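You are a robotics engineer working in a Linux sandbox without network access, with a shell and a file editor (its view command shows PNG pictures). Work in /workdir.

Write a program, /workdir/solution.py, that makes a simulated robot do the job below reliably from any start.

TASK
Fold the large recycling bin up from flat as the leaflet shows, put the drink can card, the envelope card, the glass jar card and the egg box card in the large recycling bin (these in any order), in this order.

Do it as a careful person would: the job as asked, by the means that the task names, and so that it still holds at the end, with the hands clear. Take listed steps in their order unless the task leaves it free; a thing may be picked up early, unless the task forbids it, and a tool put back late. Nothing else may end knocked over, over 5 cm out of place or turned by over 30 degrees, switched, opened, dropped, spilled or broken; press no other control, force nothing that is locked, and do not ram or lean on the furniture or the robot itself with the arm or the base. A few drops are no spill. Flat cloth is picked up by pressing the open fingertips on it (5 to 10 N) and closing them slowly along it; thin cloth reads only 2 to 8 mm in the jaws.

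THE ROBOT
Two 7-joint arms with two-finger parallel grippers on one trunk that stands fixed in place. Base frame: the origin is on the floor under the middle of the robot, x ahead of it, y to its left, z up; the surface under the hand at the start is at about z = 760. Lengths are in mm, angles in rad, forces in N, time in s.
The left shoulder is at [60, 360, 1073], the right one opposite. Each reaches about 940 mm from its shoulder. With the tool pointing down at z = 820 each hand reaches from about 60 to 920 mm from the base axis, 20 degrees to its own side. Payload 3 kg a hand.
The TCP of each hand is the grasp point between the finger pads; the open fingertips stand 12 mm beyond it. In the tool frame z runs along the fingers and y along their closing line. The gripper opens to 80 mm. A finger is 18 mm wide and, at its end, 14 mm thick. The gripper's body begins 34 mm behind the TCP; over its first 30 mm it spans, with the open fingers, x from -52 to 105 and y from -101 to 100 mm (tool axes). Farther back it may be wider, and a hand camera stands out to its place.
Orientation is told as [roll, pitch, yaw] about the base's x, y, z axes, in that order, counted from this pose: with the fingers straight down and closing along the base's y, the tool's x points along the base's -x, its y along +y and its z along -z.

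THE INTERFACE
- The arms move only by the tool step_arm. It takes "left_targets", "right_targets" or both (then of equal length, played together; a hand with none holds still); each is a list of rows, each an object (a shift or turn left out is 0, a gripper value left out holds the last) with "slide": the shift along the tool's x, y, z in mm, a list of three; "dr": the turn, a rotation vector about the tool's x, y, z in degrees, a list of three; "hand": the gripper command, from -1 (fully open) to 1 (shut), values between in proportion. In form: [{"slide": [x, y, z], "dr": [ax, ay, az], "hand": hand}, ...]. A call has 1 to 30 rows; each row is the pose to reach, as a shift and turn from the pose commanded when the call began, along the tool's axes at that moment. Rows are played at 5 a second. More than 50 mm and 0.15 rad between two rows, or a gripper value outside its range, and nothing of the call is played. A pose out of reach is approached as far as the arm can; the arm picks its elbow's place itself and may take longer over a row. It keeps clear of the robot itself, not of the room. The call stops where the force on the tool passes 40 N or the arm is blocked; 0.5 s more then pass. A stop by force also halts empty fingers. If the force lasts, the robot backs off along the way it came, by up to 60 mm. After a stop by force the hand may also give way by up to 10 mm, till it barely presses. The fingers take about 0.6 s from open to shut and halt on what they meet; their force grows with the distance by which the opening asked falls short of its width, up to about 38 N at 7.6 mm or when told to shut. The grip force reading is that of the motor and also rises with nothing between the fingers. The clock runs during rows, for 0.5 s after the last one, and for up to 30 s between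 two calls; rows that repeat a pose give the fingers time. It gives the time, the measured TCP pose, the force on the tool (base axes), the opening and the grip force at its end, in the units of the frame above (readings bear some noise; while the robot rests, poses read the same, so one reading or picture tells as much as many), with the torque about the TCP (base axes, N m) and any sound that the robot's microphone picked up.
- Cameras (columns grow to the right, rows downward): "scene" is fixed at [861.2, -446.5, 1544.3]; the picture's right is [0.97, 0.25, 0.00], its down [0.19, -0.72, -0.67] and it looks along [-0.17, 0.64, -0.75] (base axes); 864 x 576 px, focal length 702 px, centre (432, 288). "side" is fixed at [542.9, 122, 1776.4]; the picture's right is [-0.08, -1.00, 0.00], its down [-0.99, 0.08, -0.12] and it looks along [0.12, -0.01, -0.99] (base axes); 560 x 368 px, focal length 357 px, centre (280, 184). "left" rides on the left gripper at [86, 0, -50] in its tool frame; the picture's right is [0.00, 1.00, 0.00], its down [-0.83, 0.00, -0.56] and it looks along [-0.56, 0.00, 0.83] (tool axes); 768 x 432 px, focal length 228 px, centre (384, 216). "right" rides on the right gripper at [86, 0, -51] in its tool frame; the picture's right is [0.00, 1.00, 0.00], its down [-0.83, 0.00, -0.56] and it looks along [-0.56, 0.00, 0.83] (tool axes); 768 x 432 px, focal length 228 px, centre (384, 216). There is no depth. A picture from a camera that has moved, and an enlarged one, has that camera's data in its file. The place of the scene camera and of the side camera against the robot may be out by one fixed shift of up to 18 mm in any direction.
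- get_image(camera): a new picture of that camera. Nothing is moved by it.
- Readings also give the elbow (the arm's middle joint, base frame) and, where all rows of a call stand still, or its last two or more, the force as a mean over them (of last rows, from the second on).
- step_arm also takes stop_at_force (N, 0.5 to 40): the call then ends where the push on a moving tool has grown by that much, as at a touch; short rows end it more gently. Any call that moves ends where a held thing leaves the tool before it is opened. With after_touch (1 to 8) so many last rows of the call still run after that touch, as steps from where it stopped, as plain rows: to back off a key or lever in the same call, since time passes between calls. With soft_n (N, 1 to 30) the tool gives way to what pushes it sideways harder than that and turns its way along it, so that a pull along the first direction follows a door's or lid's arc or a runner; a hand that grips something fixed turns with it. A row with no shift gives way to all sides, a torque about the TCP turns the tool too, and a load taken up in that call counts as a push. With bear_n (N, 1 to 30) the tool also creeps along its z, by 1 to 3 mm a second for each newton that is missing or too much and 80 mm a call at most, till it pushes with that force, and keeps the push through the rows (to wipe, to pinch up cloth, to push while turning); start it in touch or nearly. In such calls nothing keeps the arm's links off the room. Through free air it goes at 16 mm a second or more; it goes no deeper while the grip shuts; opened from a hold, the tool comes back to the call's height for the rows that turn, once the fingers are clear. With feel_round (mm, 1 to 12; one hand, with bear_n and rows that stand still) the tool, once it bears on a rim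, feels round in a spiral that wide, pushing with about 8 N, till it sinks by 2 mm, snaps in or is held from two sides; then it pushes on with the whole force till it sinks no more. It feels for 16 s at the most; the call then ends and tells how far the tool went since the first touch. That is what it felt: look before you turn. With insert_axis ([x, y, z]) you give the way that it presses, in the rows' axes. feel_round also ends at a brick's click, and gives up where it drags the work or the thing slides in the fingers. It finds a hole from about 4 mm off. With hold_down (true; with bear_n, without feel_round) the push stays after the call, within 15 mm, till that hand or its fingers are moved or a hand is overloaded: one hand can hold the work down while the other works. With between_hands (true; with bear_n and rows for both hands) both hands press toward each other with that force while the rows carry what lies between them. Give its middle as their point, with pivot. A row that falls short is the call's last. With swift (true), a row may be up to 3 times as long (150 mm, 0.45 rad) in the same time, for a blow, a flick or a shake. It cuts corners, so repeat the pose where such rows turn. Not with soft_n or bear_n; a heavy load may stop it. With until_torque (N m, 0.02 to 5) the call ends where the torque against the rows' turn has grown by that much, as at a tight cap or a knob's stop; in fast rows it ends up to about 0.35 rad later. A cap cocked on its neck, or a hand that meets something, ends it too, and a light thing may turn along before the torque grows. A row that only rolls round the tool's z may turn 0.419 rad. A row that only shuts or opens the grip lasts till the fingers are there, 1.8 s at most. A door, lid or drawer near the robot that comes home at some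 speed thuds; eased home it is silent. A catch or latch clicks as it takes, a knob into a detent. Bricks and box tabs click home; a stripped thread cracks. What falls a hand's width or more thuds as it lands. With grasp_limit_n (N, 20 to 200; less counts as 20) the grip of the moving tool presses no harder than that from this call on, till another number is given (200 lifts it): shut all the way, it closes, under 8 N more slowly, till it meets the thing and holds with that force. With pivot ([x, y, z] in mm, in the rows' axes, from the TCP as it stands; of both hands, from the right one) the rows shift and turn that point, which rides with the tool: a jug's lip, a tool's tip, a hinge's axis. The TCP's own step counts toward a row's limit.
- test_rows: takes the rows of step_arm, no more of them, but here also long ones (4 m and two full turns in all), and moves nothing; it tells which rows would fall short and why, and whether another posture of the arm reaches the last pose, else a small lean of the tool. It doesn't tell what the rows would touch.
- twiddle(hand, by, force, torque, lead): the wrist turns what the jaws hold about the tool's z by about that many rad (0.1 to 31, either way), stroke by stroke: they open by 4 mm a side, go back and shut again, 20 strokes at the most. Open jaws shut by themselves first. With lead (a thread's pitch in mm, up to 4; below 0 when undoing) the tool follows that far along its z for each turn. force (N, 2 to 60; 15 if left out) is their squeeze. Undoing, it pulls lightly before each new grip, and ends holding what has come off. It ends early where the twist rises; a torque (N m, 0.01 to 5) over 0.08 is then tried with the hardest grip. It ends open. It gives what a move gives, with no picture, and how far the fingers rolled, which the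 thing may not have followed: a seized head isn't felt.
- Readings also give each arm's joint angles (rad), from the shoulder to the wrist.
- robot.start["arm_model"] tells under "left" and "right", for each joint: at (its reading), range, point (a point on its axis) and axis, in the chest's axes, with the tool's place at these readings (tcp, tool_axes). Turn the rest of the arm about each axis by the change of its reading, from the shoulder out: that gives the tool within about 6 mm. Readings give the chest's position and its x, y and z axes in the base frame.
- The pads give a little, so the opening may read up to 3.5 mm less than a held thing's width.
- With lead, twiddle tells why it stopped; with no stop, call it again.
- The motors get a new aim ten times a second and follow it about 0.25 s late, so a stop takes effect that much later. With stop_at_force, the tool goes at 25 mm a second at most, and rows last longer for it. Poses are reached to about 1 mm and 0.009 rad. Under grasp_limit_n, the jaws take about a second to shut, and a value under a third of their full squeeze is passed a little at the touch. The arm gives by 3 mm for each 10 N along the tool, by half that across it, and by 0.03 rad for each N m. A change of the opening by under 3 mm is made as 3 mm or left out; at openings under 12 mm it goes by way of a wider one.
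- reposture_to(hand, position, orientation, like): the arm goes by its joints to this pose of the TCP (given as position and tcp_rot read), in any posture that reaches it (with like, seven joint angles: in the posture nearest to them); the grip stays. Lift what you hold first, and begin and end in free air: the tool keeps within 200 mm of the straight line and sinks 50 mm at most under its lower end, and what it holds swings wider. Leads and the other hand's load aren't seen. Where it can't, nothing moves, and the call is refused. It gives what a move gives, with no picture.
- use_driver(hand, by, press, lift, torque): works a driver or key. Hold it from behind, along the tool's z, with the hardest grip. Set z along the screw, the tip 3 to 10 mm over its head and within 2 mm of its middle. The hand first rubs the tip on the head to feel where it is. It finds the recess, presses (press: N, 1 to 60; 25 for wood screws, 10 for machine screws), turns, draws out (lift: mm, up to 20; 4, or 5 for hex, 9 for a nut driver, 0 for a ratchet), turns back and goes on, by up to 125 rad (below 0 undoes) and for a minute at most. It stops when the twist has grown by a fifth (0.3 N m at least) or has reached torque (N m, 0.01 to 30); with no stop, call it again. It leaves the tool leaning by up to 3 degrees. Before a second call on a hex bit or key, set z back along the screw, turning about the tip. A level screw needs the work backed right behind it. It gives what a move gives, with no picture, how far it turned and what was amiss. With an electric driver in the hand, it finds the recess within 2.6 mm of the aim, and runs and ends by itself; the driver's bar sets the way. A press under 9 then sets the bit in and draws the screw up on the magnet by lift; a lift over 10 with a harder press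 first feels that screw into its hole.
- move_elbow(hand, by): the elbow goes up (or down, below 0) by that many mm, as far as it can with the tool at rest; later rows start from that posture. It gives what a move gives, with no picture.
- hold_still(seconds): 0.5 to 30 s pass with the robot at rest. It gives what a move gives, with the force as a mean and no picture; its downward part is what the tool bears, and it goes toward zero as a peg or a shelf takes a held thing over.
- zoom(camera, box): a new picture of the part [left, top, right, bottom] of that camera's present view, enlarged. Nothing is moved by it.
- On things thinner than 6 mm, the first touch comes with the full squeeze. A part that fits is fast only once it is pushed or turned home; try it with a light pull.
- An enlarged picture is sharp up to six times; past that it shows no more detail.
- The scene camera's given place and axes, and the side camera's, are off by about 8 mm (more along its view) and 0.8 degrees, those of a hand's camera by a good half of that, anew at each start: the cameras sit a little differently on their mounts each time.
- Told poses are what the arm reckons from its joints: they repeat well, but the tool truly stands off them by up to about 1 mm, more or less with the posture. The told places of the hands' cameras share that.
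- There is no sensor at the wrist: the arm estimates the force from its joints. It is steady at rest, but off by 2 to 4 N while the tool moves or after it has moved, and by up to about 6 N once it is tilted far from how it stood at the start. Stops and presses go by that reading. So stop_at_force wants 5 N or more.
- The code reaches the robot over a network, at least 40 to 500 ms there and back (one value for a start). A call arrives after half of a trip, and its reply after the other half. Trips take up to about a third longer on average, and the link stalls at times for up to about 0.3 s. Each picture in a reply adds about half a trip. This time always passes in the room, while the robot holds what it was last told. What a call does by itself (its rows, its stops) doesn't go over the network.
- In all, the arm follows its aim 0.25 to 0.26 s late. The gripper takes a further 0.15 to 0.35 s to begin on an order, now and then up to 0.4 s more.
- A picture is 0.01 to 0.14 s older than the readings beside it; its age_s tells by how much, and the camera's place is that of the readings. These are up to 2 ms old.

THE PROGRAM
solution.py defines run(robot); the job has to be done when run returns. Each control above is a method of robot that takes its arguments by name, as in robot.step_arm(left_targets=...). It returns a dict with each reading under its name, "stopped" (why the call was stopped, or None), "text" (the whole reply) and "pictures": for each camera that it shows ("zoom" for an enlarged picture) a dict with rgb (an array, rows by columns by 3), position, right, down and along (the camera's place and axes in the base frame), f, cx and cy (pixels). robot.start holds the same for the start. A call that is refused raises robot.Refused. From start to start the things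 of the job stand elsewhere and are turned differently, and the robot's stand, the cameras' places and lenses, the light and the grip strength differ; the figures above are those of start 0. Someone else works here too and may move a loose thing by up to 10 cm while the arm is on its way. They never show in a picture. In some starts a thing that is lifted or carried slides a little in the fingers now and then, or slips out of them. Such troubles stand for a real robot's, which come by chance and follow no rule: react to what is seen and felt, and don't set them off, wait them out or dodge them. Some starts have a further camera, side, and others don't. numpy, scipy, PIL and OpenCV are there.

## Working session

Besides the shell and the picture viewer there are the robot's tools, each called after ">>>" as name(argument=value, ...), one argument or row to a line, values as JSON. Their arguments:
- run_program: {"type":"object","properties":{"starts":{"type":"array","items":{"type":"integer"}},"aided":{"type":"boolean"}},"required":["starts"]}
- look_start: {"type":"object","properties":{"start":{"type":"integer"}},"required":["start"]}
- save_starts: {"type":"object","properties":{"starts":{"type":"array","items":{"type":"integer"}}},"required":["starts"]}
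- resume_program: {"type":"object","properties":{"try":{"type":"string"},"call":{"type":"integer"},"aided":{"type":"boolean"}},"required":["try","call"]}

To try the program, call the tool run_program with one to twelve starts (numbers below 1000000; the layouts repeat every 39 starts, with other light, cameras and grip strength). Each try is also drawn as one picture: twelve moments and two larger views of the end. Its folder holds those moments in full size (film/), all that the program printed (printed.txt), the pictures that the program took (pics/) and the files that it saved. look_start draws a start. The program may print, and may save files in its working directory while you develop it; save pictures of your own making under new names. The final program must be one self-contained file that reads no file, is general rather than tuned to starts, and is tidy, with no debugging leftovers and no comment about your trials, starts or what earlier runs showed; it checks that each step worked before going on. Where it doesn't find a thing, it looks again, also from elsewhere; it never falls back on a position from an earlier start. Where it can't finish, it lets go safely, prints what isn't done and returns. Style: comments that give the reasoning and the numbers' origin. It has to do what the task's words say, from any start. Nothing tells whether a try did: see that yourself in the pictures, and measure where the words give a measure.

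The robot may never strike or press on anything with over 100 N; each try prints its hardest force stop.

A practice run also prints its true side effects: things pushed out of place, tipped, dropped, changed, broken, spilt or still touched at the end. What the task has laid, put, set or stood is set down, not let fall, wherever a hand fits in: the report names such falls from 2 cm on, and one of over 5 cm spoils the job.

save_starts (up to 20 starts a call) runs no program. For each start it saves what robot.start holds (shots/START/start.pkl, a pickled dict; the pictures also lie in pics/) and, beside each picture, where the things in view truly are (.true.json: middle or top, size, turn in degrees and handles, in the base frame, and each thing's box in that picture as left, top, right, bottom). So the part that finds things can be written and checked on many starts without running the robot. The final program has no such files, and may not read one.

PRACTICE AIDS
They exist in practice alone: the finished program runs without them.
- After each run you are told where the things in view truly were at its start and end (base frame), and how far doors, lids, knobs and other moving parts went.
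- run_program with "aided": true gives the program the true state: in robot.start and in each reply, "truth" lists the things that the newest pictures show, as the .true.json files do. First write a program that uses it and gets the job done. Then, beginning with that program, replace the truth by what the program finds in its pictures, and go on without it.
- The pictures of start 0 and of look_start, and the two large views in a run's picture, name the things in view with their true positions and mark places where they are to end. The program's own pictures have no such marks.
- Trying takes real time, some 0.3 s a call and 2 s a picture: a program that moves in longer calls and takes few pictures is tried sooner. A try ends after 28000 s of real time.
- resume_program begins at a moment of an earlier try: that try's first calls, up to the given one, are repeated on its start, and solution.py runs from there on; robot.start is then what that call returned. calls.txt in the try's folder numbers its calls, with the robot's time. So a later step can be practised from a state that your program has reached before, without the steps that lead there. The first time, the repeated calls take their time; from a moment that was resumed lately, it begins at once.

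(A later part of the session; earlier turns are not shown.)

>>> run_program(
  starts=[500110,500114,500121,500124,500131,500115,500111,500126],
)

```text
start 500110: the program ran to its end; ended at 528 s after 265 calls; force stops 1, the hardest at 40 N; side effects: card banana peel tipped; card banana peel was pushed out of place; picture: runs/092_start500110/film.png
truly, at the start (base frame, mm): large recycling bin middle [636.0, 174.0, 761.0], turned 148.0 degrees; drink can card middle [628.0, -218.0, 786.0], turned 117.0 degrees; large recycling bin top [634.0, 170.0, 762.0], turned 148.0 degrees; envelope card middle [587.0, -136.0, 786.0], turned 117.0 degrees; glass jar card middle [568.0, -223.0, 786.0], turned 117.0 degrees; egg box card middle [526.0, -141.0, 786.0], turned 117.0 degrees; large recycling bin right outer wall middle [547.0, 229.0, 761.0], turned to 0.6 degrees (shut 90.0, open 0.0); large recycling bin right wall top middle [521.0, 246.0, 761.0], turned to -0.1 degrees (shut 90.0, open 0.0); tea bag card middle [607.0, -177.0, 786.0], turned 117.0 degrees; large recycling bin right inner wall middle [496.0, 262.0, 761.0], turned to -0.1 degrees (shut 90.0, open 0.0); large recycling bin right back ear middle [513.0, 159.0, 761.0], turned to 0.4 degrees (shut 90.0, open 0.0); glue tube card middle [547.0, -182.0, 786.0], turned 117.0 degrees; large recycling bin right front ear middle [596.0, 291.0, 761.0], turned to 0.2 degrees (shut 90.0, open 0.0); large recycling bin back wall middle [593.0, 106.0, 761.0], turned to -0.0 degrees (shut 90.0, open 0.0); large recycling bin front wall middle [678.0, 241.0, 761.0], turned to -0.0 degrees (shut 90.0, open 0.0); card holder middle [572.0, -169.0, 769.0], turned 117.0 degrees
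truly, at the end (base frame, mm): 
truly, parts that move: large recycling bin right outer wall turns from 90 (shut) to 0 (open) degrees: 0.6 at the start, 0 to 90.4 on the way, 89.5 at the end; large recycling bin right wall top turns from 90 (shut) to 0 (open) degrees: -0.1 at the start, -0.1 to 103.3 on the way, 92.2 at the end; large recycling bin right inner wall turns from 90 (shut) to 0 (open) degrees: -0.1 at the start, -0.1 to 104.6 on the way, 87.1 at the end; large recycling bin right back ear turns from 90 (shut) to 0 (open) degrees: 0.4 at the start, -30.6 to 172 on the way, 89.4 at the end; large recycling bin right front ear turns from 90 (shut) to 0 (open) degrees: 0.2 at the start, -32 to 172 on the way, 89.4 at the end; large recycling bin back wall turns from 90 (shut) to 0 (open) degrees: -0 at the start, -0 to 154.4 on the way, 89.4 at the end; large recycling bin front wall turns from 90 (shut) to 0 (open) degrees: -0 at the start, -0 to 154.7 on the way, 90.1 at the end; large recycling bin left back ear turns from 90 (shut) to 0 (open) degrees: -0 at the start, -30.5 to 172 on the way, 89.4 at the end

start 500114: the program ran to its end; ended at 428 s after 233 calls; force stops 0; side effects: none; picture: runs/092_start500114/film.png
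truly, at the start (base frame, mm): large recycling bin middle [634.0, 206.0, 761.0], turned 89.0 degrees; drink can card middle [639.0, -148.0, 786.0], turned -113.0 degrees; large recycling bin top [630.0, 207.0, 762.0], turned 89.0 degrees; envelope card middle [603.0, -233.0, 786.0], turned -113.0 degrees; glass jar card middle [681.0, -191.0, 786.0], turned -113.0 degrees; egg box card middle [645.0, -276.0, 786.0], turned -113.0 degrees; sweet wrapper card middle [585.0, -275.0, 786.0], turned -113.0 degrees; tea bag card middle [621.0, -190.0, 786.0], turned -113.0 degrees; glue tube card middle [663.0, -233.0, 786.0], turned -113.0 degrees; card holder middle [637.0, -222.0, 769.0], turned -113.0 degrees; large recycling bin back wall middle [554.0, 208.0, 761.0], turned to -0.0 degrees (shut 90.0, open 0.0); large recycling bin right back ear middle [558.0, 304.0, 761.0], turned to -0.0 degrees (shut 90.0, open 0.0); large recycling bin right outer wall middle [637.0, 311.0, 761.0], turned to 0.0 degrees (shut 90.0, open 0.0); large recycling bin left back ear middle [554.0, 113.0, 761.0], turned to 0.0 degrees (shut 90.0, open 0.0); large recycling bin front wall middle [714.0, 204.0, 761.0], turned to -0.0 degrees (shut 90.0, open 0.0); large recycling bin right wall top middle [637.0, 342.0, 761.0], turned to -0.0 degrees (shut 90.0, open 0.0)
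truly, at the end (base frame, mm): large recycling bin middle [493.0, 208.0, 761.0], turned -90.0 degrees; drink can card middle [512.0, 233.0, 763.0], turned 0.0 degrees; large recycling bin top [497.0, 208.0, 762.0], turned -90.0 degrees; envelope card middle [512.0, 180.0, 763.0], turned 0.0 degrees; glass jar card middle [476.0, 234.0, 763.0], turned 0.0 degrees; egg box card middle [475.0, 181.0, 763.0], turned 0.0 degrees; large recycling bin left wall top middle [493.0, 282.0, 818.0], turned to 92.4 degrees (shut 90.0, open 0.0); large recycling bin left front ear middle [464.0, 282.0, 788.0], turned to 89.4 degrees (shut 90.0, open 0.0); large recycling bin left outer wall middle [493.0, 284.0, 790.0], turned to 89.5 degrees (shut 90.0, open 0.0); large recycling bin left inner wall middle [493.0, 279.0, 790.0], turned to 86.9 degrees (shut 90.0, open 0.0); large recycling bin left back ear middle [522.0, 282.0, 788.0], turned to 89.4 degrees (shut 90.0, open 0.0); large recycling bin front wall middle [442.0, 208.0, 790.0], turned to 90.0 degrees (shut 90.0, open 0.0); sweet wrapper card middle [585.0, -275.0, 786.0], turned -113.0 degrees; large recycling bin back wall middle [544.0, 208.0, 790.0], turned to 89.4 degrees (shut 90.0, open 0.0)
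truly, parts that move: large recycling bin back wall turns from 90 (shut) to 0 (open) degrees: -0 at the start, -0 to 154.2 on the way, 89.4 at the end; large recycling bin right back ear turns from 90 (shut) to 0 (open) degrees: -0 at the start, -29.9 to 172.1 on the way, 89.4 at the end; large recycling bin right outer wall turns from 90 (shut) to 0 (open) degrees: 0 at the start, 0 to 90.4 on the way, 89.5 at the end; large recycling bin left back ear turns from 90 (shut) to 0 (open) degrees: 0 at the start, -29.9 to 172.1 on the way, 89.4 at the end; large recycling bin front wall turns from 90 (shut) to 0 (open) degrees: -0 at the start, -0 to 153.7 on the way, 90 at the end; large recycling bin right wall top turns from 90 (shut) to 0 (open) degrees: -0 at the start, -0 to 103.2 on the way, 91.4 at the end; large recycling bin right inner wall turns from 90 (shut) to 0 (open) degrees: -0 at the start, -0 to 98.1 on the way, 87.9 at the end; large recycling bin left outer wall turns from 90 (shut) to 0 (open) degrees: 0 at the start, -0.1 to 90.4 on the way, 89.5 at the end

start 500121: the program ran to its end; ended at 539 s after 239 calls; force stops 0; side effects: none; picture: runs/092_start500121/film.png
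truly, at the start (base frame, mm): large recycling bin middle [519.0, 225.0, 761.0], turned 78.0 degrees; drink can card middle [544.0, -178.0, 786.0], turned 108.0 degrees; large recycling bin top [515.0, 225.0, 762.0], turned 78.0 degrees; envelope card middle [516.0, -90.0, 786.0], turned 108.0 degrees; glass jar card middle [483.0, -173.0, 786.0], turned 108.0 degrees; egg box card middle [455.0, -85.0, 786.0], turned 108.0 degrees; large recycling bin front wall middle [597.0, 208.0, 761.0], turned to -0.0 degrees (shut 90.0, open 0.0); large recycling bin right front ear middle [615.0, 302.0, 761.0], turned to -0.0 degrees (shut 90.0, open 0.0); large recycling bin right outer wall middle [541.0, 327.0, 761.0], turned to 0.0 degrees (shut 90.0, open 0.0); large recycling bin left front ear middle [575.0, 115.0, 761.0], turned to -0.0 degrees (shut 90.0, open 0.0); large recycling bin right wall top middle [547.0, 357.0, 761.0], turned to -0.0 degrees (shut 90.0, open 0.0); large recycling bin left outer wall middle [497.0, 122.0, 761.0], turned to 0.0 degrees (shut 90.0, open 0.0); large recycling bin back wall middle [441.0, 241.0, 761.0], turned to -0.0 degrees (shut 90.0, open 0.0); banana peel card middle [745.0, 225.0, 762.0], turned -59.0 degrees; large recycling bin right inner wall middle [553.0, 386.0, 761.0], turned to -0.0 degrees (shut 90.0, open 0.0); large recycling bin right back ear middle [463.0, 334.0, 761.0], turned to -0.0 degrees (shut 90.0, open 0.0)
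truly, at the end (base frame, mm): large recycling bin middle [444.0, 241.0, 761.0], turned -90.0 degrees; drink can card middle [462.0, 270.0, 763.0], turned -180.0 degrees; large recycling bin top [448.0, 241.0, 762.0], turned -90.0 degrees; envelope card middle [462.0, 217.0, 763.0], turned -179.0 degrees; glass jar card middle [426.0, 270.0, 763.0], turned 180.0 degrees; egg box card middle [426.0, 216.0, 763.0], turned -180.0 degrees; large recycling bin left wall top middle [444.0, 315.0, 818.0], turned to 92.6 degrees (shut 90.0, open 0.0); large recycling bin left front ear middle [415.0, 314.0, 788.0], turned to 89.4 degrees (shut 90.0, open 0.0); large recycling bin left outer wall middle [444.0, 317.0, 790.0], turned to 89.5 degrees (shut 90.0, open 0.0); large recycling bin left inner wall middle [444.0, 312.0, 790.0], turned to 86.7 degrees (shut 90.0, open 0.0); large recycling bin left back ear middle [472.0, 314.0, 788.0], turned to 89.5 degrees (shut 90.0, open 0.0); large recycling bin front wall middle [393.0, 241.0, 790.0], turned to 90.1 degrees (shut 90.0, open 0.0); large recycling bin back wall middle [495.0, 241.0, 790.0], turned to 90.4 degrees (shut 90.0, open 0.0); large recycling bin right wall top middle [444.0, 167.0, 818.0], turned to 92.3 degrees (shut 90.0, open 0.0); large recycling bin right front ear middle [415.0, 167.0, 788.0], turned to 89.4 degrees (shut 90.0, open 0.0); large recycling bin right inner wall middle [444.0, 170.0, 790.0], turned to 86.9 degrees (shut 90.0, open 0.0)
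truly, parts that move: large recycling bin front wall turns from 90 (shut) to 0 (open) degrees: -0 at the start, -0 to 153.9 on the way, 90.1 at the end; large recycling bin right front ear turns from 90 (shut) to 0 (open) degrees: -0 at the start, -28.3 to 172.1 on the way, 89.4 at the end; large recycling bin right outer wall turns from 90 (shut) to 0 (open) degrees: 0 at the start, 0 to 90.5 on the way, 89.5 at the end; large recycling bin left front ear turns from 90 (shut) to 0 (open) degrees: -0 at the start, -28.3 to 172.1 on the way, 89.4 at the end; large recycling bin right wall top turns from 90 (shut) to 0 (open) degrees: -0 at the start, -0 to 103.1 on the way, 92.3 at the end; large recycling bin left outer wall turns from 90 (shut) to 0 (open) degrees: 0 at the start, -0.1 to 90.5 on the way, 89.5 at the end; large recycling bin back wall turns from 90 (shut) to 0 (open) degrees: -0 at the start, -0 to 154.4 on the way, 90.4 at the end; large recycling bin right inner wall turns from 90 (shut) to 0 (open) degrees: -0 at the start, -0 to 94.3 on the way, 86.9 at the end

start 500124: the program ran to its end; ended at 496 s after 258 calls; force stops 0; side effects: none; picture: runs/092_start500124/film.png
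truly, at the start (base frame, mm): large recycling bin middle [559.0, 176.0, 761.0], turned 36.0 degrees; drink can card middle [504.0, -243.0, 786.0], turned 73.0 degrees; large recycling bin top [556.0, 179.0, 762.0], turned 36.0 degrees; envelope card middle [532.0, -155.0, 786.0], turned 73.0 degrees; glass jar card middle [458.0, -204.0, 786.0], turned 73.0 degrees; egg box card middle [485.0, -117.0, 786.0], turned 73.0 degrees; tea bag card middle [518.0, -199.0, 786.0], turned 73.0 degrees; glue tube card middle [472.0, -160.0, 786.0], turned 73.0 degrees; sweet wrapper card middle [546.0, -111.0, 786.0], turned 73.0 degrees; card holder middle [498.0, -169.0, 769.0], turned 73.0 degrees; large recycling bin back wall middle [512.0, 240.0, 761.0], turned to 0.0 degrees (shut 90.0, open 0.0); large recycling bin left back ear middle [436.0, 183.0, 761.0], turned to 0.0 degrees (shut 90.0, open 0.0); large recycling bin right back ear middle [591.0, 295.0, 761.0], turned to -0.0 degrees (shut 90.0, open 0.0); large recycling bin left outer wall middle [474.0, 115.0, 761.0], turned to 0.0 degrees (shut 90.0, open 0.0); large recycling bin right outer wall middle [644.0, 237.0, 761.0], turned to 0.1 degrees (shut 90.0, open 0.0); large recycling bin left wall top middle [449.0, 97.0, 761.0], turned to 0.0 degrees (shut 90.0, open 0.0)
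truly, at the end (base frame, mm): 
truly, parts that move: large recycling bin back wall turns from 90 (shut) to 0 (open) degrees: 0 at the start, 0 to 154.3 on the way, 90.1 at the end; large recycling bin left back ear turns from 90 (shut) to 0 (open) degrees: 0 at the start, -30.1 to 172.1 on the way, 89.4 at the end; large recycling bin right back ear turns from 90 (shut) to 0 (open) degrees: -0 at the start, -30.1 to 172.1 on the way, 89.4 at the end; large recycling bin left outer wall turns from 90 (shut) to 0 (open) degrees: 0 at the start, -0.1 to 90.4 on the way, 89.5 at the end; large recycling bin right outer wall turns from 90 (shut) to 0 (open) degrees: 0.1 at the start, 0 to 90.4 on the way, 89.5 at the end; large recycling bin left wall top turns from 90 (shut) to 0 (open) degrees: 0 at the start, -1 to 103.3 on the way, 92 at the end; large recycling bin front wall turns from 90 (shut) to 0 (open) degrees: 0 at the start, 0 to 153.6 on the way, 90.2 at the end; large recycling bin right wall top turns from 90 (shut) to 0 (open) degrees: 0 at the start, 0 to 103.5 on the way, 91.7 at the end

start 500131: the program ran to its end; ended at 179 s after 102 calls; force stops 4, the hardest at 40 N; side effects: none; picture: runs/092_start500131/film.png
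truly, at the start (base frame, mm): large recycling bin middle [632.0, 365.0, 761.0], turned -73.0 degrees; drink can card middle [517.0, -154.0, 786.0], turned 22.0 degrees; large recycling bin top [635.0, 366.0, 762.0], turned -73.0 degrees; envelope card middle [602.0, -120.0, 786.0], turned 22.0 degrees; glass jar card middle [517.0, -94.0, 786.0], turned 22.0 degrees; egg box card middle [603.0, -59.0, 786.0], turned 22.0 degrees; large recycling bin right outer wall middle [662.0, 265.0, 761.0], turned to -0.1 degrees (shut 90.0, open 0.0); large recycling bin right front ear middle [585.0, 250.0, 761.0], turned to -0.0 degrees (shut 90.0, open 0.0); large recycling bin front wall middle [556.0, 341.0, 761.0], turned to -0.0 degrees (shut 90.0, open 0.0); large recycling bin right wall top middle [671.0, 235.0, 761.0], turned to 0.0 degrees (shut 90.0, open 0.0); large recycling bin right back ear middle [734.0, 296.0, 761.0], turned to 0.1 degrees (shut 90.0, open 0.0); large recycling bin back wall middle [708.0, 388.0, 761.0], turned to 0.0 degrees (shut 90.0, open 0.0); large recycling bin right inner wall middle [680.0, 206.0, 761.0], turned to 0.0 degrees (shut 90.0, open 0.0); large recycling bin left front ear middle [529.0, 433.0, 761.0], turned to 0.0 degrees (shut 90.0, open 0.0); large recycling bin left outer wall middle [601.0, 465.0, 761.0], turned to -0.0 degrees (shut 90.0, open 0.0); banana peel card middle [795.0, 325.0, 762.0], turned -59.0 degrees
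truly, at the end (base frame, mm): large recycling bin middle [628.0, 241.0, 761.0], turned -101.0 degrees; drink can card middle [517.0, -154.0, 786.0], turned 22.0 degrees; large recycling bin top [632.0, 240.0, 762.0], turned -101.0 degrees; envelope card middle [602.0, -120.0, 786.0], turned 22.0 degrees; glass jar card middle [517.0, -94.0, 786.0], turned 22.0 degrees; egg box card middle [603.0, -59.0, 786.0], turned 22.0 degrees; large recycling bin left front ear middle [589.0, 346.0, 787.0], turned to -1.0 degrees (shut 90.0, open 0.0); large recycling bin left inner wall middle [659.0, 403.0, 761.0], turned to 0.0 degrees (shut 90.0, open 0.0); large recycling bin front wall middle [571.0, 252.0, 789.0], turned to 76.5 degrees (shut 90.0, open 0.0); large recycling bin left wall top middle [654.0, 373.0, 761.0], turned to 0.0 degrees (shut 90.0, open 0.0); large recycling bin left outer wall middle [648.0, 343.0, 761.0], turned to 0.1 degrees (shut 90.0, open 0.0)
truly, parts that move: large recycling bin right outer wall turns from 90 (shut) to 0 (open) degrees: -0.1 at the start, -0.1 to 0 on the way, -0 at the end; large recycling bin right front ear turns from 90 (shut) to 0 (open) degrees: -0 at the start, -3.7 to 0.3 on the way, -1 at the end; large recycling bin front wall turns from 90 (shut) to 0 (open) degrees: -0 at the start, -0 to 141.3 on the way, 76.5 at the end; large recycling bin right wall top turns from 90 (shut) to 0 (open) degrees: 0 at the start, -0.8 to 0 on the way, -0.4 at the end; large recycling bin right back ear turns from 90 (shut) to 0 (open) degrees: 0.1 at the start, 0.1 to 1.3 on the way, 1.1 at the end; large recycling bin back wall turns from 90 (shut) to 0 (open) degrees: 0 at the start, 0 to 0.3 on the way, 0.2 at the end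; large recycling bin right inner wall turns from 90 (shut) to 0 (open) degrees: 0 at the start, 0 to 0.8 on the way, 0.4 at the end; large recycling bin left front ear turns from 90 (shut) to 0 (open) degrees: 0 at the start, -3.7 to 0.2 on the way, -1 at the end
I had to stop: a long wall won't stay up.
Not done: the bin isn't folded up, and no card is in it.

start 500115: the program ran to its end; ended at 538 s after 231 calls; force stops 0; side effects: none; picture: runs/092_start500115/film.png
truly, at the start (base frame, mm): large recycling bin middle [730.0, 256.0, 761.0], turned -86.0 degrees; drink can card middle [698.0, -216.0, 786.0], turned -36.0 degrees; large recycling bin top [734.0, 257.0, 762.0], turned -86.0 degrees; envelope card middle [772.0, -270.0, 786.0], turned -36.0 degrees; glass jar card middle [749.0, -184.0, 786.0], turned -36.0 degrees; egg box card middle [824.0, -238.0, 786.0], turned -36.0 degrees; tea bag card middle [735.0, -243.0, 786.0], turned -36.0 degrees; large recycling bin front wall middle [651.0, 251.0, 761.0], turned to -0.0 degrees (shut 90.0, open 0.0); large recycling bin left front ear middle [646.0, 346.0, 761.0], turned to -0.0 degrees (shut 90.0, open 0.0); large recycling bin left outer wall middle [723.0, 361.0, 761.0], turned to 0.0 degrees (shut 90.0, open 0.0); large recycling bin left wall top middle [721.0, 391.0, 761.0], turned to -0.0 degrees (shut 90.0, open 0.0); large recycling bin right front ear middle [659.0, 156.0, 761.0], turned to -0.0 degrees (shut 90.0, open 0.0); large recycling bin left inner wall middle [719.0, 421.0, 761.0], turned to -0.0 degrees (shut 90.0, open 0.0); card holder middle [770.0, -234.0, 769.0], turned -36.0 degrees; glue tube card middle [786.0, -211.0, 786.0],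 turned -36.0 degrees; large recycling bin right outer wall middle [737.0, 152.0, 761.0], turned to 0.0 degrees (shut 90.0, open 0.0)
truly, at the end (base frame, mm): 
truly, parts that move: large recycling bin front wall turns from 90 (shut) to 0 (open) degrees: -0 at the start, -0 to 153.4 on the way, 90.1 at the end; large recycling bin left front ear turns from 90 (shut) to 0 (open) degrees: -0 at the start, -27.5 to 172.1 on the way, 89.4 at the end; large recycling bin left outer wall turns from 90 (shut) to 0 (open) degrees: 0 at the start, 0 to 90.5 on the way, 89.5 at the end; large recycling bin left wall top turns from 90 (shut) to 0 (open) degrees: -0 at the start, -0 to 103.4 on the way, 91.4 at the end; large recycling bin right front ear turns from 90 (shut) to 0 (open) degrees: -0 at the start, -27.5 to 172.1 on the way, 89.4 at the end; large recycling bin left inner wall turns from 90 (shut) to 0 (open) degrees: -0 at the start, -0 to 104.8 on the way, 87.9 at the end; large recycling bin right outer wall turns from 90 (shut) to 0 (open) degrees: 0 at the start, -0.1 to 90.5 on the way, 89.5 at the end; large recycling bin back wall turns from 90 (shut) to 0 (open) degrees: -0 at the start, -0 to 153.4 on the way, 90.1 at the end

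start 500111: the program ran to its end; ended at 474 s after 245 calls; force stops 0; side effects: none; picture: runs/092_start500111/film.png
truly, at the start (base frame, mm): large recycling bin middle [710.0, 204.0, 761.0], turned 114.0 degrees; drink can card middle [598.0, -216.0, 786.0], turned -70.0 degrees; large recycling bin top [707.0, 202.0, 762.0], turned 114.0 degrees; envelope card middle [629.0, -303.0, 786.0], turned -70.0 degrees; glass jar card middle [659.0, -219.0, 786.0], turned -70.0 degrees; egg box card middle [689.0, -306.0, 786.0], turned -70.0 degrees; large recycling bin back wall middle [638.0, 172.0, 761.0], turned to -0.0 degrees (shut 90.0, open 0.0); large recycling bin right back ear middle [600.0, 260.0, 761.0], turned to -0.0 degrees (shut 90.0, open 0.0); large recycling bin right outer wall middle [668.0, 299.0, 761.0], turned to 0.0 degrees (shut 90.0, open 0.0); large recycling bin right wall top middle [655.0, 328.0, 761.0], turned to -0.0 degrees (shut 90.0, open 0.0); large recycling bin left back ear middle [678.0, 85.0, 761.0], turned to 0.0 degrees (shut 90.0, open 0.0); large recycling bin front wall middle [783.0, 236.0, 761.0], turned to -0.0 degrees (shut 90.0, open 0.0); large recycling bin right front ear middle [743.0, 323.0, 761.0], turned to -0.0 degrees (shut 90.0, open 0.0); large recycling bin right inner wall middle [643.0, 355.0, 761.0], turned to -0.0 degrees (shut 90.0, open 0.0); large recycling bin left outer wall middle [753.0, 109.0, 761.0], turned to 0.0 degrees (shut 90.0, open 0.0); large recycling bin left wall top middle [765.0, 80.0, 761.0], turned to -0.0 degrees (shut 90.0, open 0.0)
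truly, at the end (base frame, mm): large recycling bin middle [593.0, 176.0, 761.0], turned -90.0 degrees; drink can card middle [611.0, 206.0, 763.0], turned 1.0 degrees; large recycling bin top [597.0, 176.0, 762.0], turned -90.0 degrees; envelope card middle [611.0, 150.0, 763.0], turned 1.0 degrees; glass jar card middle [576.0, 205.0, 763.0], turned 1.0 degrees; egg box card middle [576.0, 151.0, 763.0], turned 1.0 degrees; sweet wrapper card middle [646.0, -345.0, 786.0], turned -70.0 degrees; large recycling bin left wall top middle [593.0, 250.0, 818.0], turned to 91.4 degrees (shut 90.0, open 0.0); large recycling bin left front ear middle [564.0, 249.0, 788.0], turned to 89.4 degrees (shut 90.0, open 0.0); large recycling bin left outer wall middle [593.0, 252.0, 790.0], turned to 89.5 degrees (shut 90.0, open 0.0); large recycling bin left inner wall middle [593.0, 247.0, 790.0], turned to 87.9 degrees (shut 90.0, open 0.0); tea bag card middle [616.0, -259.0, 786.0], turned -71.0 degrees; large recycling bin left back ear middle [622.0, 250.0, 788.0], turned to 89.4 degrees (shut 90.0, open 0.0)
truly, parts that move: large recycling bin back wall turns from 90 (shut) to 0 (open) degrees: -0 at the start, -0 to 153.8 on the way, 89.5 at the end; large recycling bin right back ear turns from 90 (shut) to 0 (open) degrees: -0 at the start, -28 to 172.1 on the way, 89.4 at the end; large recycling bin right outer wall turns from 90 (shut) to 0 (open) degrees: 0 at the start, 0 to 90.4 on the way, 89.5 at the end; large recycling bin right wall top turns from 90 (shut) to 0 (open) degrees: -0 at the start, -0 to 103.5 on the way, 91.8 at the end; large recycling bin left back ear turns from 90 (shut) to 0 (open) degrees: 0 at the start, -27.9 to 172.1 on the way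, 89.4 at the end; large recycling bin front wall turns from 90 (shut) to 0 (open) degrees: -0 at the start, -0 to 153.4 on the way, 90.2 at the end; large recycling bin right front ear turns from 90 (shut) to 0 (open) degrees: -0 at the start, -27.5 to 172.1 on the way, 89.4 at the end; large recycling bin right inner wall turns from 90 (shut) to 0 (open) degrees: -0 at the start, -0 to 101 on the way, 87.4 at the end

start 500126: the program ran to its end; ended at 622 s after 269 calls; force stops 0; side effects: none; picture: runs/092_start500126/film.png
truly, at the start (base frame, mm): large recycling bin middle [659.0, 117.0, 762.0], turned -175.0 degrees; drink can card middle [575.0, -252.0, 786.0], turned -95.0 degrees; large recycling bin top [659.0, 113.0, 763.0], turned -175.0 degrees; envelope card middle [568.0, -344.0, 786.0], turned -95.0 degrees; glass jar card middle [629.0, -280.0, 786.0], turned -95.0 degrees; egg box card middle [622.0, -371.0, 786.0], turned -95.0 degrees; tea bag card middle [571.0, -298.0, 786.0], turned -95.0 degrees; sweet wrapper card middle [564.0, -390.0, 786.0], turned -95.0 degrees; glue tube card middle [625.0, -325.0, 786.0], turned -95.0 degrees; card holder middle [598.0, -323.0, 769.0], turned -95.0 degrees; large recycling bin right outer wall middle [555.0, 108.0, 761.0], turned to 0.6 degrees (shut 90.0, open 0.0); large recycling bin right front ear middle [557.0, 186.0, 761.0], turned to 0.2 degrees (shut 90.0, open 0.0); large recycling bin front wall middle [652.0, 196.0, 762.0], turned to -0.0 degrees (shut 90.0, open 0.0); large recycling bin right wall top middle [524.0, 105.0, 761.0], turned to 0.2 degrees (shut 90.0, open 0.0); large recycling bin right back ear middle [570.0, 31.0, 761.0], turned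 to 0.2 degrees (shut 90.0, open 0.0); large recycling bin right inner wall middle [494.0, 102.0, 761.0], turned to 0.1 degrees (shut 90.0, open 0.0)
truly, at the end (base frame, mm): large recycling bin middle [568.0, 182.0, 761.0], turned 89.0 degrees; drink can card middle [587.0, 209.0, 763.0], turned -1.0 degrees; large recycling bin top [564.0, 182.0, 762.0], turned 89.0 degrees; envelope card middle [588.0, 155.0, 763.0], turned 0.0 degrees; glass jar card middle [550.0, 210.0, 763.0], turned -1.0 degrees; egg box card middle [550.0, 158.0, 763.0], turned -1.0 degrees; sweet wrapper card middle [567.0, -390.0, 786.0], turned -95.0 degrees; tea bag card middle [575.0, -299.0, 786.0], turned -94.0 degrees; large recycling bin right wall top middle [569.0, 256.0, 818.0], turned to 91.6 degrees (shut 90.0, open 0.0); large recycling bin right back ear middle [540.0, 256.0, 788.0], turned to 89.4 degrees (shut 90.0, open 0.0); card holder middle [600.0, -323.0, 769.0], turned -94.0 degrees; glue tube card middle [628.0, -326.0, 786.0], turned -95.0 degrees; large recycling bin right outer wall middle [569.0, 258.0, 790.0], turned to 89.5 degrees (shut 90.0, open 0.0); large recycling bin right inner wall middle [569.0, 253.0, 790.0], turned to 87.7 degrees (shut 90.0, open 0.0); large recycling bin right front ear middle [598.0, 256.0, 788.0], turned to 89.4 degrees (shut 90.0, open 0.0); large recycling bin back wall middle [517.0, 183.0, 790.0], turned to 90.1 degrees (shut 90.0, open 0.0)
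truly, parts that move: large recycling bin right outer wall turns from 90 (shut) to 0 (open) degrees: 0.6 at the start, -0.5 to 90.4 on the way, 89.5 at the end; large recycling bin right front ear turns from 90 (shut) to 0 (open) degrees: 0.2 at the start, -31 to 172.1 on the way, 89.4 at the end; large recycling bin front wall turns from 90 (shut) to 0 (open) degrees: -0 at the start, -0 to 154.5 on the way, 89.7 at the end; large recycling bin right wall top turns from 90 (shut) to 0 (open) degrees: 0.2 at the start, -1 to 103.2 on the way, 91.6 at the end; large recycling bin right back ear turns from 90 (shut) to 0 (open) degrees: 0.2 at the start, -27.5 to 172.1 on the way, 89.4 at the end; large recycling bin right inner wall turns from 90 (shut) to 0 (open) degrees: 0.1 at the start, 0 to 97.4 on the way, 87.7 at the end; large recycling bin left front ear turns from 90 (shut) to 0 (open) degrees: -0 at the start, -31.1 to 172.1 on the way, 89.4 at the end; large recycling bin back wall turns from 90 (shut) to 0 (open) degrees: -0 at the start, -0 to 153.6 on the way, 90.1 at the end
```

```bash
cd /workdir; cat > dev/odd.py <<'EOF'
import sys, glob, json
for d in sorted(glob.glob('runs/%s_*'%sys.argv[1])):
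    L=[json.loads(l) for l in open(d+'/joints.txt')]
    w=[r for r in L if r['who'][0]=='raise_wall']
    far=max(w,key=lambda r:r['left_position'][0]) if w else None
    print(d[-6:], 'far wall: L', far and [round(x) for x in far['left_position']], 'elb', far and [round(x) for x in far['left_elbow']], far and [round(x,2) for x in far['left_joint angles']], 'R', far and [round(x) for x in far['right_position'][:2]])
    for r in L:
        if r['odd']: print('    ',r['n'],r['who'],[o[:75] for o in r['odd']],[round(x) for x in r['left_position']],[round(x) for x in r['right_position']])
EOF
python3 dev/odd.py 092
```

```text
500110 far wall: L [643, 246, 778] elb [314, 369, 1279] [-0.13, 0.64, 0.3, 2.04, -0.41, 0.47, -1.04] R [523, 93]
     13 ['slide_fingertip', 'drag'] ['stopped in row 8 (left hand): the force on the tool passed its limit at 40 '] [582, 174, 778] [480, -300, 1040]
500111 far wall: L [744, 208, 777] elb [349, 314, 1217] [0.13, 0.86, 0.1, 1.58, -0.13, 0.68, -1.27] R [614, 62]
500114 far wall: L [702, 196, 778] elb [322, 267, 1245] [0.38, 0.76, -0.14, 1.76, 0.16, 0.59, -1.46] R [565, 55]
500115 far wall: L [796, 237, 778] elb [368, 325, 1175] [0.08, 1.0, 0.12, 1.31, -0.15, 0.81, -1.3] R [672, 88]
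500121 far wall: L [657, 231, 777] elb [309, 300, 1275] [0.25, 0.65, -0.03, 1.99, 0.02, 0.47, -1.41] R [521, 89]
500124 far wall: L [648, 171, 776] elb [322, 333, 1266] [0.01, 0.69, 0.29, 1.94, -0.39, 0.53, -1.03] R [515, 30]
500126 far wall: L [715, 163, 777] elb [353, 353, 1216] [-0.09, 0.88, 0.44, 1.64, -0.53, 0.7, -1.04] R [574, 26]
500131 far wall: L [552, 238, 801] elb [253, 311, 1332] [0.25, 0.4, -0.01, 2.33, 0.04, 0.44, -1.34] R [582, 90]
     51 ['raise_wall', 'raise_walls'] ['the left forearm leant on something, up to 26 N', 'stopped in row 29 (right hand): the force on the tool passed its limit at 4'] [552, 238, 801] [582, 90, 774]
     64 ['raise_wall', 'raise_walls'] ['stopped in row 8 (left hand): the force on the tool passed its limit at 40 '] [502, 259, 783] [596, 89, 774]
     75 ['raise_wall', 'raise_walls'] ['stopped in row 8 (left hand): the force on the tool passed its limit at 40 '] [502, 262, 784] [597, 90, 774]
     86 ['raise_wall', 'raise_walls'] ['stopped in row 8 (left hand): the force on the tool passed its limit at 40 '] [502, 261, 784] [598, 91, 774]
```

View /workdir/runs/092_start500110/film.png

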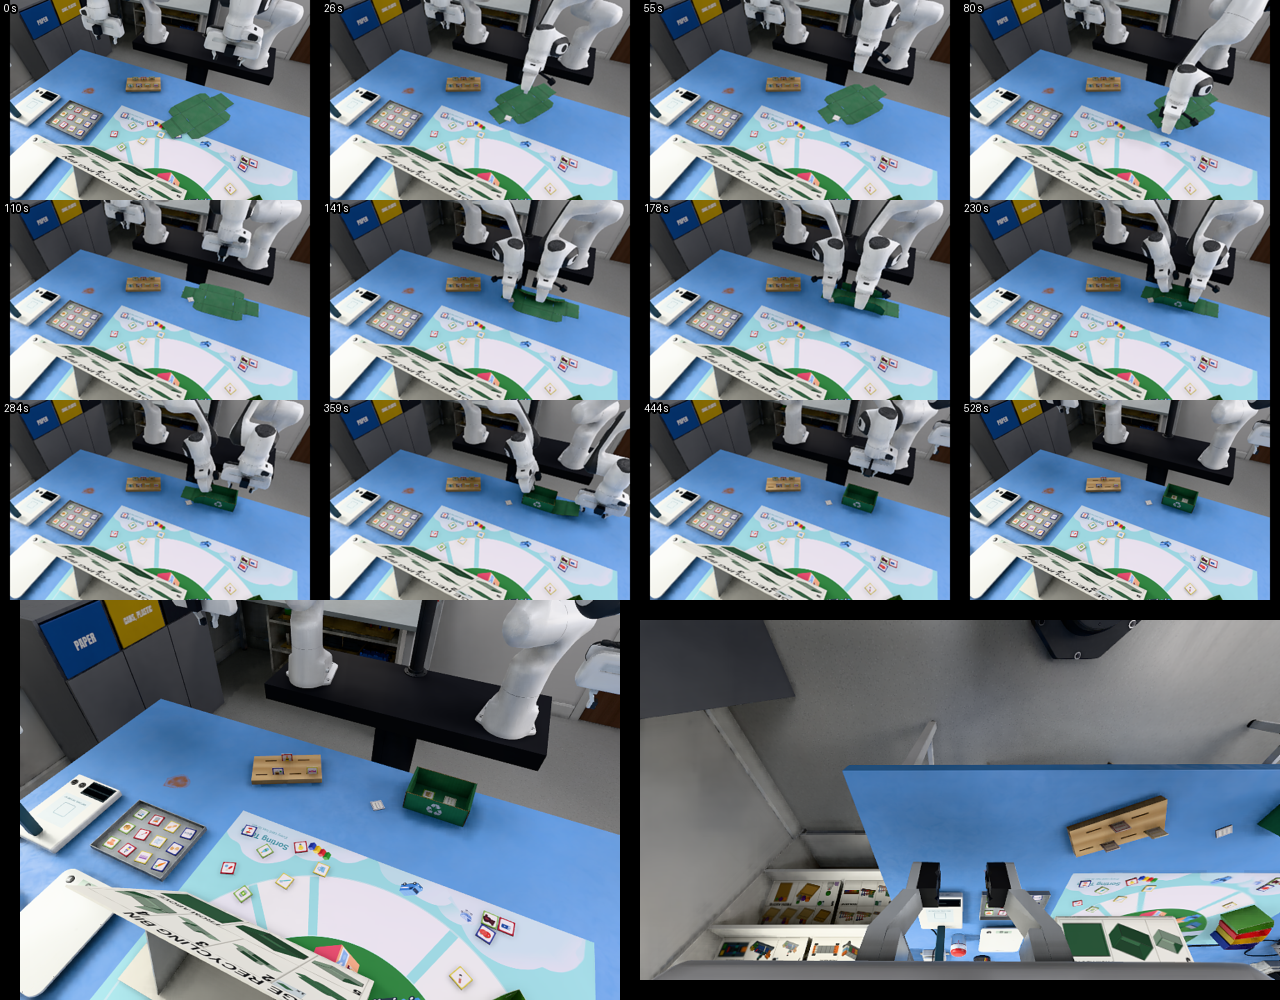

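View /workdir/runs/092_start500131/film.png

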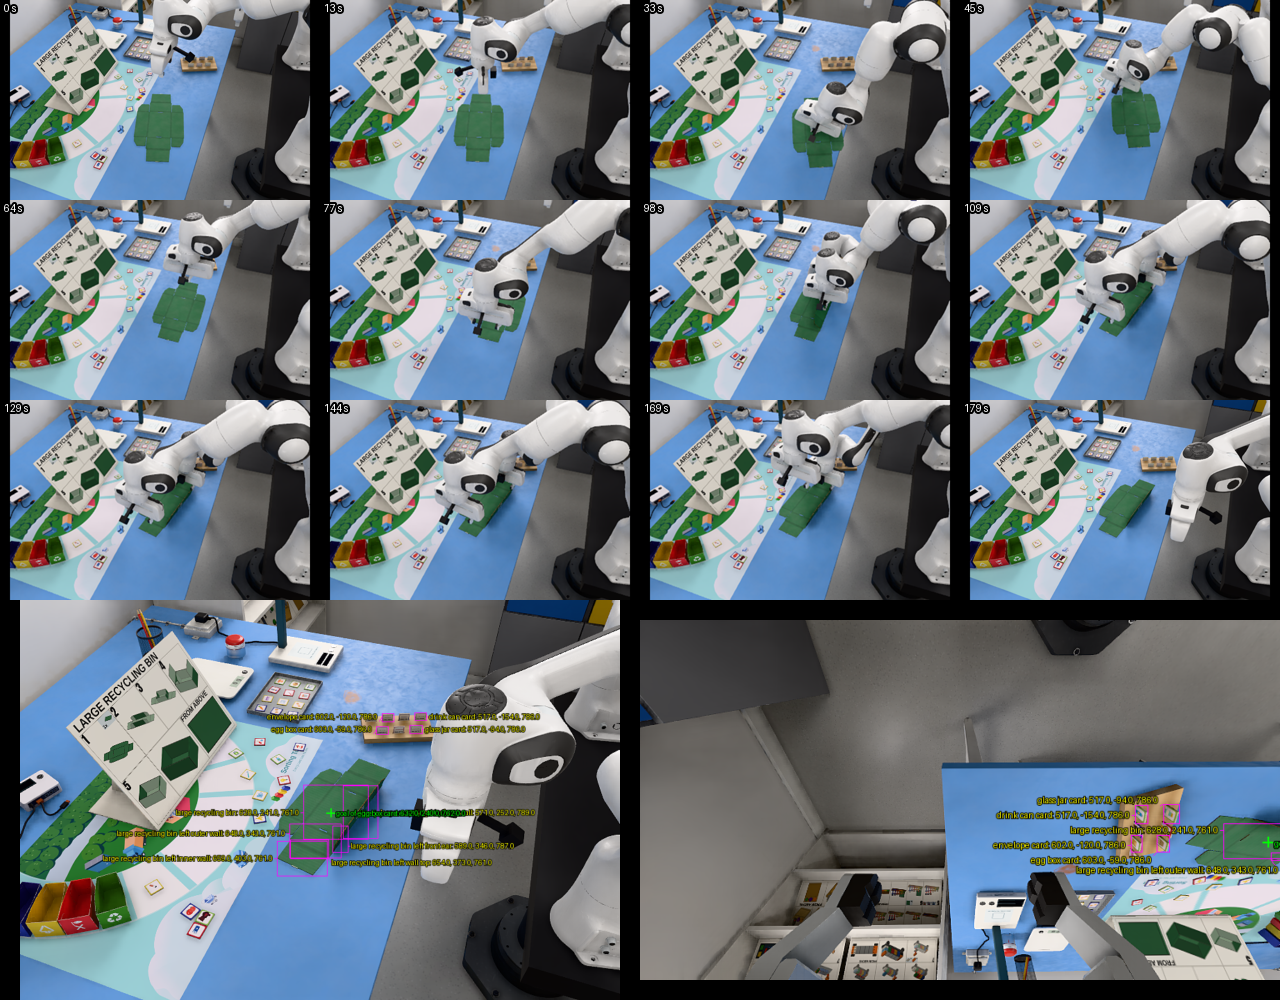

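```bash
cd /workdir; cat > solution.py <<'EOF'
def run(robot):
    print(robot.start["text"])
    robot.get_image(camera="scene")
    robot.zoom(camera="scene", box=[380, 220, 680, 420])
EOF
python3 - <<'EOF'
import json
for l in list(open('runs/092_start500110/joints.txt'))[4:14]:
    r=json.loads(l); print(r['n'],r['who'],r['left_position'],r['left_force'],r['left_joint angles'],(r['stop'] or '')[:40])
EOF
```

```text
9 ['calibrate', 'survey'] [636.5, 127.6, 969.5] [-0.4, 0.3, 0.4] [0.037, 0.347, 0.377, 1.902, -0.168, 0.922, -2.302] 
11 ['slide_fingertip', 'drag'] [671.4, 174.2, 784.6] [-0.5, -1.4, 0.2] [0.297, 0.661, -0.019, 2.014, -0.297, 0.223, -1.002] 
12 ['touch_down', 'slide_fingertip'] [671.2, 174.2, 777.0] [0.7, -1.5, 0.8] [0.3, 0.681, -0.023, 2.007, -0.3, 0.213, -0.998] stopped in row 10 (left hand): the force
13 ['slide_fingertip', 'drag'] [581.7, 174.4, 778.1] [-0.4, 0.6, -0.9] [0.463, 0.539, -0.152, 2.316, -0.37, 0.035, -0.86] stopped in row 8 (left hand): the force 
14 ['let_go', 'drag'] [584.6, 174.3, 781.4] [2.4, 0.9, 8.6] [0.447, 0.532, -0.14, 2.309, -0.367, 0.049, -0.869] 
15 ['let_go', 'drag'] [558.9, 173.6, 863.6] [-0.4, 1.3, 1.6] [0.428, 0.262, -0.094, 2.442, -0.353, 0.194, -0.892] 
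16 ['track_blank', 'drag'] [577.9, 174.2, 959.6] [-0.5, 0.5, -0.7] [0.269, 0.15, 0.077, 2.187, -0.014, 0.808, -1.218] 
18 ['slide_fingertip', 'drag'] [571.4, 173.6, 784.4] [-0.8, -0.9, 0.3] [0.454, 0.506, -0.141, 2.346, -0.4, 0.051, -0.833] 
19 ['touch_down', 'slide_fingertip'] [572.3, 172.7, 777.1] [-0.1, -1.6, 1.2] [0.459, 0.527, -0.145, 2.335, -0.401, 0.038, -0.827] stopped in row 9 (left hand): the force 
20 ['slide_fingertip', 'drag'] [499.9, 172.6, 776.8] [2.7, -1.0, 5.8] [0.703, 0.454, -0.337, 2.548, -0.435, -0.096, -0.714] 
```

>>> resume_program(
  try="092_start500110",
  call=13,
)

```text
start 500110: the program ran to its end; ended at 23 s after 2 calls; force stops 1, the hardest at 40 N; side effects: card banana peel was pushed out of place; big bin is still touched; picture: runs/093_start500110/film.png
truly, at the start (base frame, mm): large recycling bin middle [636.0, 174.0, 761.0], turned 148.0 degrees; drink can card middle [628.0, -218.0, 786.0], turned 117.0 degrees; large recycling bin top [634.0, 170.0, 762.0], turned 148.0 degrees; envelope card middle [587.0, -136.0, 786.0], turned 117.0 degrees; glass jar card middle [568.0, -223.0, 786.0], turned 117.0 degrees; egg box card middle [526.0, -141.0, 786.0], turned 117.0 degrees; large recycling bin right outer wall middle [547.0, 229.0, 761.0], turned to 0.6 degrees (shut 90.0, open 0.0); large recycling bin right wall top middle [521.0, 246.0, 761.0], turned to -0.1 degrees (shut 90.0, open 0.0); tea bag card middle [607.0, -177.0, 786.0], turned 117.0 degrees; large recycling bin right inner wall middle [496.0, 262.0, 761.0], turned to -0.1 degrees (shut 90.0, open 0.0); large recycling bin right back ear middle [513.0, 159.0, 761.0], turned to 0.4 degrees (shut 90.0, open 0.0); glue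 tube card middle [547.0, -182.0, 786.0], turned 117.0 degrees; large recycling bin right front ear middle [596.0, 291.0, 761.0], turned to 0.2 degrees (shut 90.0, open 0.0); large recycling bin back wall middle [593.0, 106.0, 761.0], turned to -0.0 degrees (shut 90.0, open 0.0); large recycling bin front wall middle [678.0, 241.0, 761.0], turned to -0.0 degrees (shut 90.0, open 0.0); card holder middle [572.0, -169.0, 769.0], turned 117.0 degrees
truly, at the end (base frame, mm): large recycling bin middle [562.0, 172.0, 761.0], turned 148.0 degrees; drink can card middle [628.0, -218.0, 786.0], turned 117.0 degrees; large recycling bin top [560.0, 169.0, 762.0], turned 148.0 degrees; envelope card middle [587.0, -136.0, 786.0], turned 117.0 degrees; glass jar card middle [568.0, -223.0, 786.0], turned 117.0 degrees; egg box card middle [526.0, -141.0, 786.0], turned 117.0 degrees; large recycling bin front wall middle [604.0, 240.0, 761.0], turned to 0.6 degrees (shut 90.0, open 0.0); large recycling bin left outer wall middle [651.0, 117.0, 761.0], turned to 0.0 degrees (shut 90.0, open 0.0); large recycling bin back wall middle [520.0, 104.0, 761.0], turned to 0.2 degrees (shut 90.0, open 0.0); large recycling bin left front ear middle [684.0, 188.0, 762.0], turned to 0.9 degrees (shut 90.0, open 0.0); large recycling bin left wall top middle [677.0, 101.0, 761.0], turned to 0.2 degrees (shut 90.0, open 0.0); large recycling bin right outer wall middle [473.0, 227.0, 761.0], turned to 0.1 degrees (shut 90.0, open 0.0); large recycling bin left back ear middle [602.0, 56.0, 761.0], turned to 0.2 degrees (shut 90.0, open 0.0); banana peel card middle [701.0, 134.0, 764.0], turned -91.0 degrees; large recycling bin right front ear middle [522.0, 289.0, 761.0], turned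 to 0.4 degrees (shut 90.0, open 0.0); large recycling bin right back ear middle [440.0, 156.0, 761.0], turned to 0.5 degrees (shut 90.0, open 0.0)
truly, parts that move: large recycling bin right outer wall turns from 90 (shut) to 0 (open) degrees: 0.6 at the start, 0.1 to 0.6 on the way, 0.1 at the end; large recycling bin right wall top turns from 90 (shut) to 0 (open) degrees: -0.1 at the start, -0.1 to -0.1 on the way, -0.1 at the end; large recycling bin right inner wall turns from 90 (shut) to 0 (open) degrees: -0.1 at the start, -0.1 to -0.1 on the way, -0.1 at the end; large recycling bin right back ear turns from 90 (shut) to 0 (open) degrees: 0.4 at the start, 0.4 to 0.5 on the way, 0.5 at the end; large recycling bin right front ear turns from 90 (shut) to 0 (open) degrees: 0.2 at the start, 0.2 to 0.4 on the way, 0.4 at the end; large recycling bin back wall turns from 90 (shut) to 0 (open) degrees: -0 at the start, -0 to 0.2 on the way, 0.2 at the end; large recycling bin front wall turns from 90 (shut) to 0 (open) degrees: -0 at the start, -0 to 0.6 on the way, 0.6 at the end; large recycling bin left back ear turns from 90 (shut) to 0 (open) degrees: -0 at the start, -0 to 0.2 on the way, 0.2 at the end
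clock: 22.7
left_position: [581.6, 174.4, 777.9]
left_tcp_rot: [0.274, 0.0, -1.569]
left_force: [-0.4, 0.6, -0.9]
left_torque: [-0.27, 0.01, 0.01]
left_width: 0.0
left_gripper_force: 0.1
left_joint angles: [0.463, 0.539, -0.152, 2.316, -0.37, 0.035, -0.86]
left_elbow: [274.0, 268.0, 1302.1]
right_position: [479.8, -299.7, 1039.9]
right_tcp_rot: [-0.005, 0.0, 0.0]
right_force: [1.1, -0.8, -1.6]
right_torque: [-0.03, -0.01, 0.01]
right_width: 0.0
right_gripper_force: 20.3
right_joint angles: [0.124, -0.335, 0.019, 2.513, 0.002, 0.963, 0.141]
right_elbow: [33.9, -362.0, 1398.8]
left joints allow a turn about the tool's z of: [3.316, -4.189]
chest position: [-0.2, 0.1, 1073.1]
chest axes: [[1.0, 0.0001, 0.0], [-0.0001, 1.0, 0.0], [0.0, 0.0, 1.0]]
stops so far: 1, the hardest at 40 N
stopped in row 8 (left hand): the force on the tool passed its limit at 40 N (the readings are from after the stop); the commanded pose is now the measured one
```

```bash
cd /workdir; cp dev/final_bd80711c.py solution.py; cp $(ls runs/093_start500110/pics/*zoom.png | tail -1) dev/t.png; cat runs/093_start500110/calls.txt | tail -6; ls runs/093_start500110/film
```

```text
10 13.8 s get_image
11 17.9 s step_arm
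12 20.6 s step_arm
13 22.7 s step_arm
14 22.9 s get_image
15 23.2 s zoom
00_0s.png
01_0s.png
02_7s.png
03_7s.png
04_14s.png
05_14s.png
06_21s.png
07_21s.png
08_23s.png
09_23s.png
10_23s.png
11_23s.png
```

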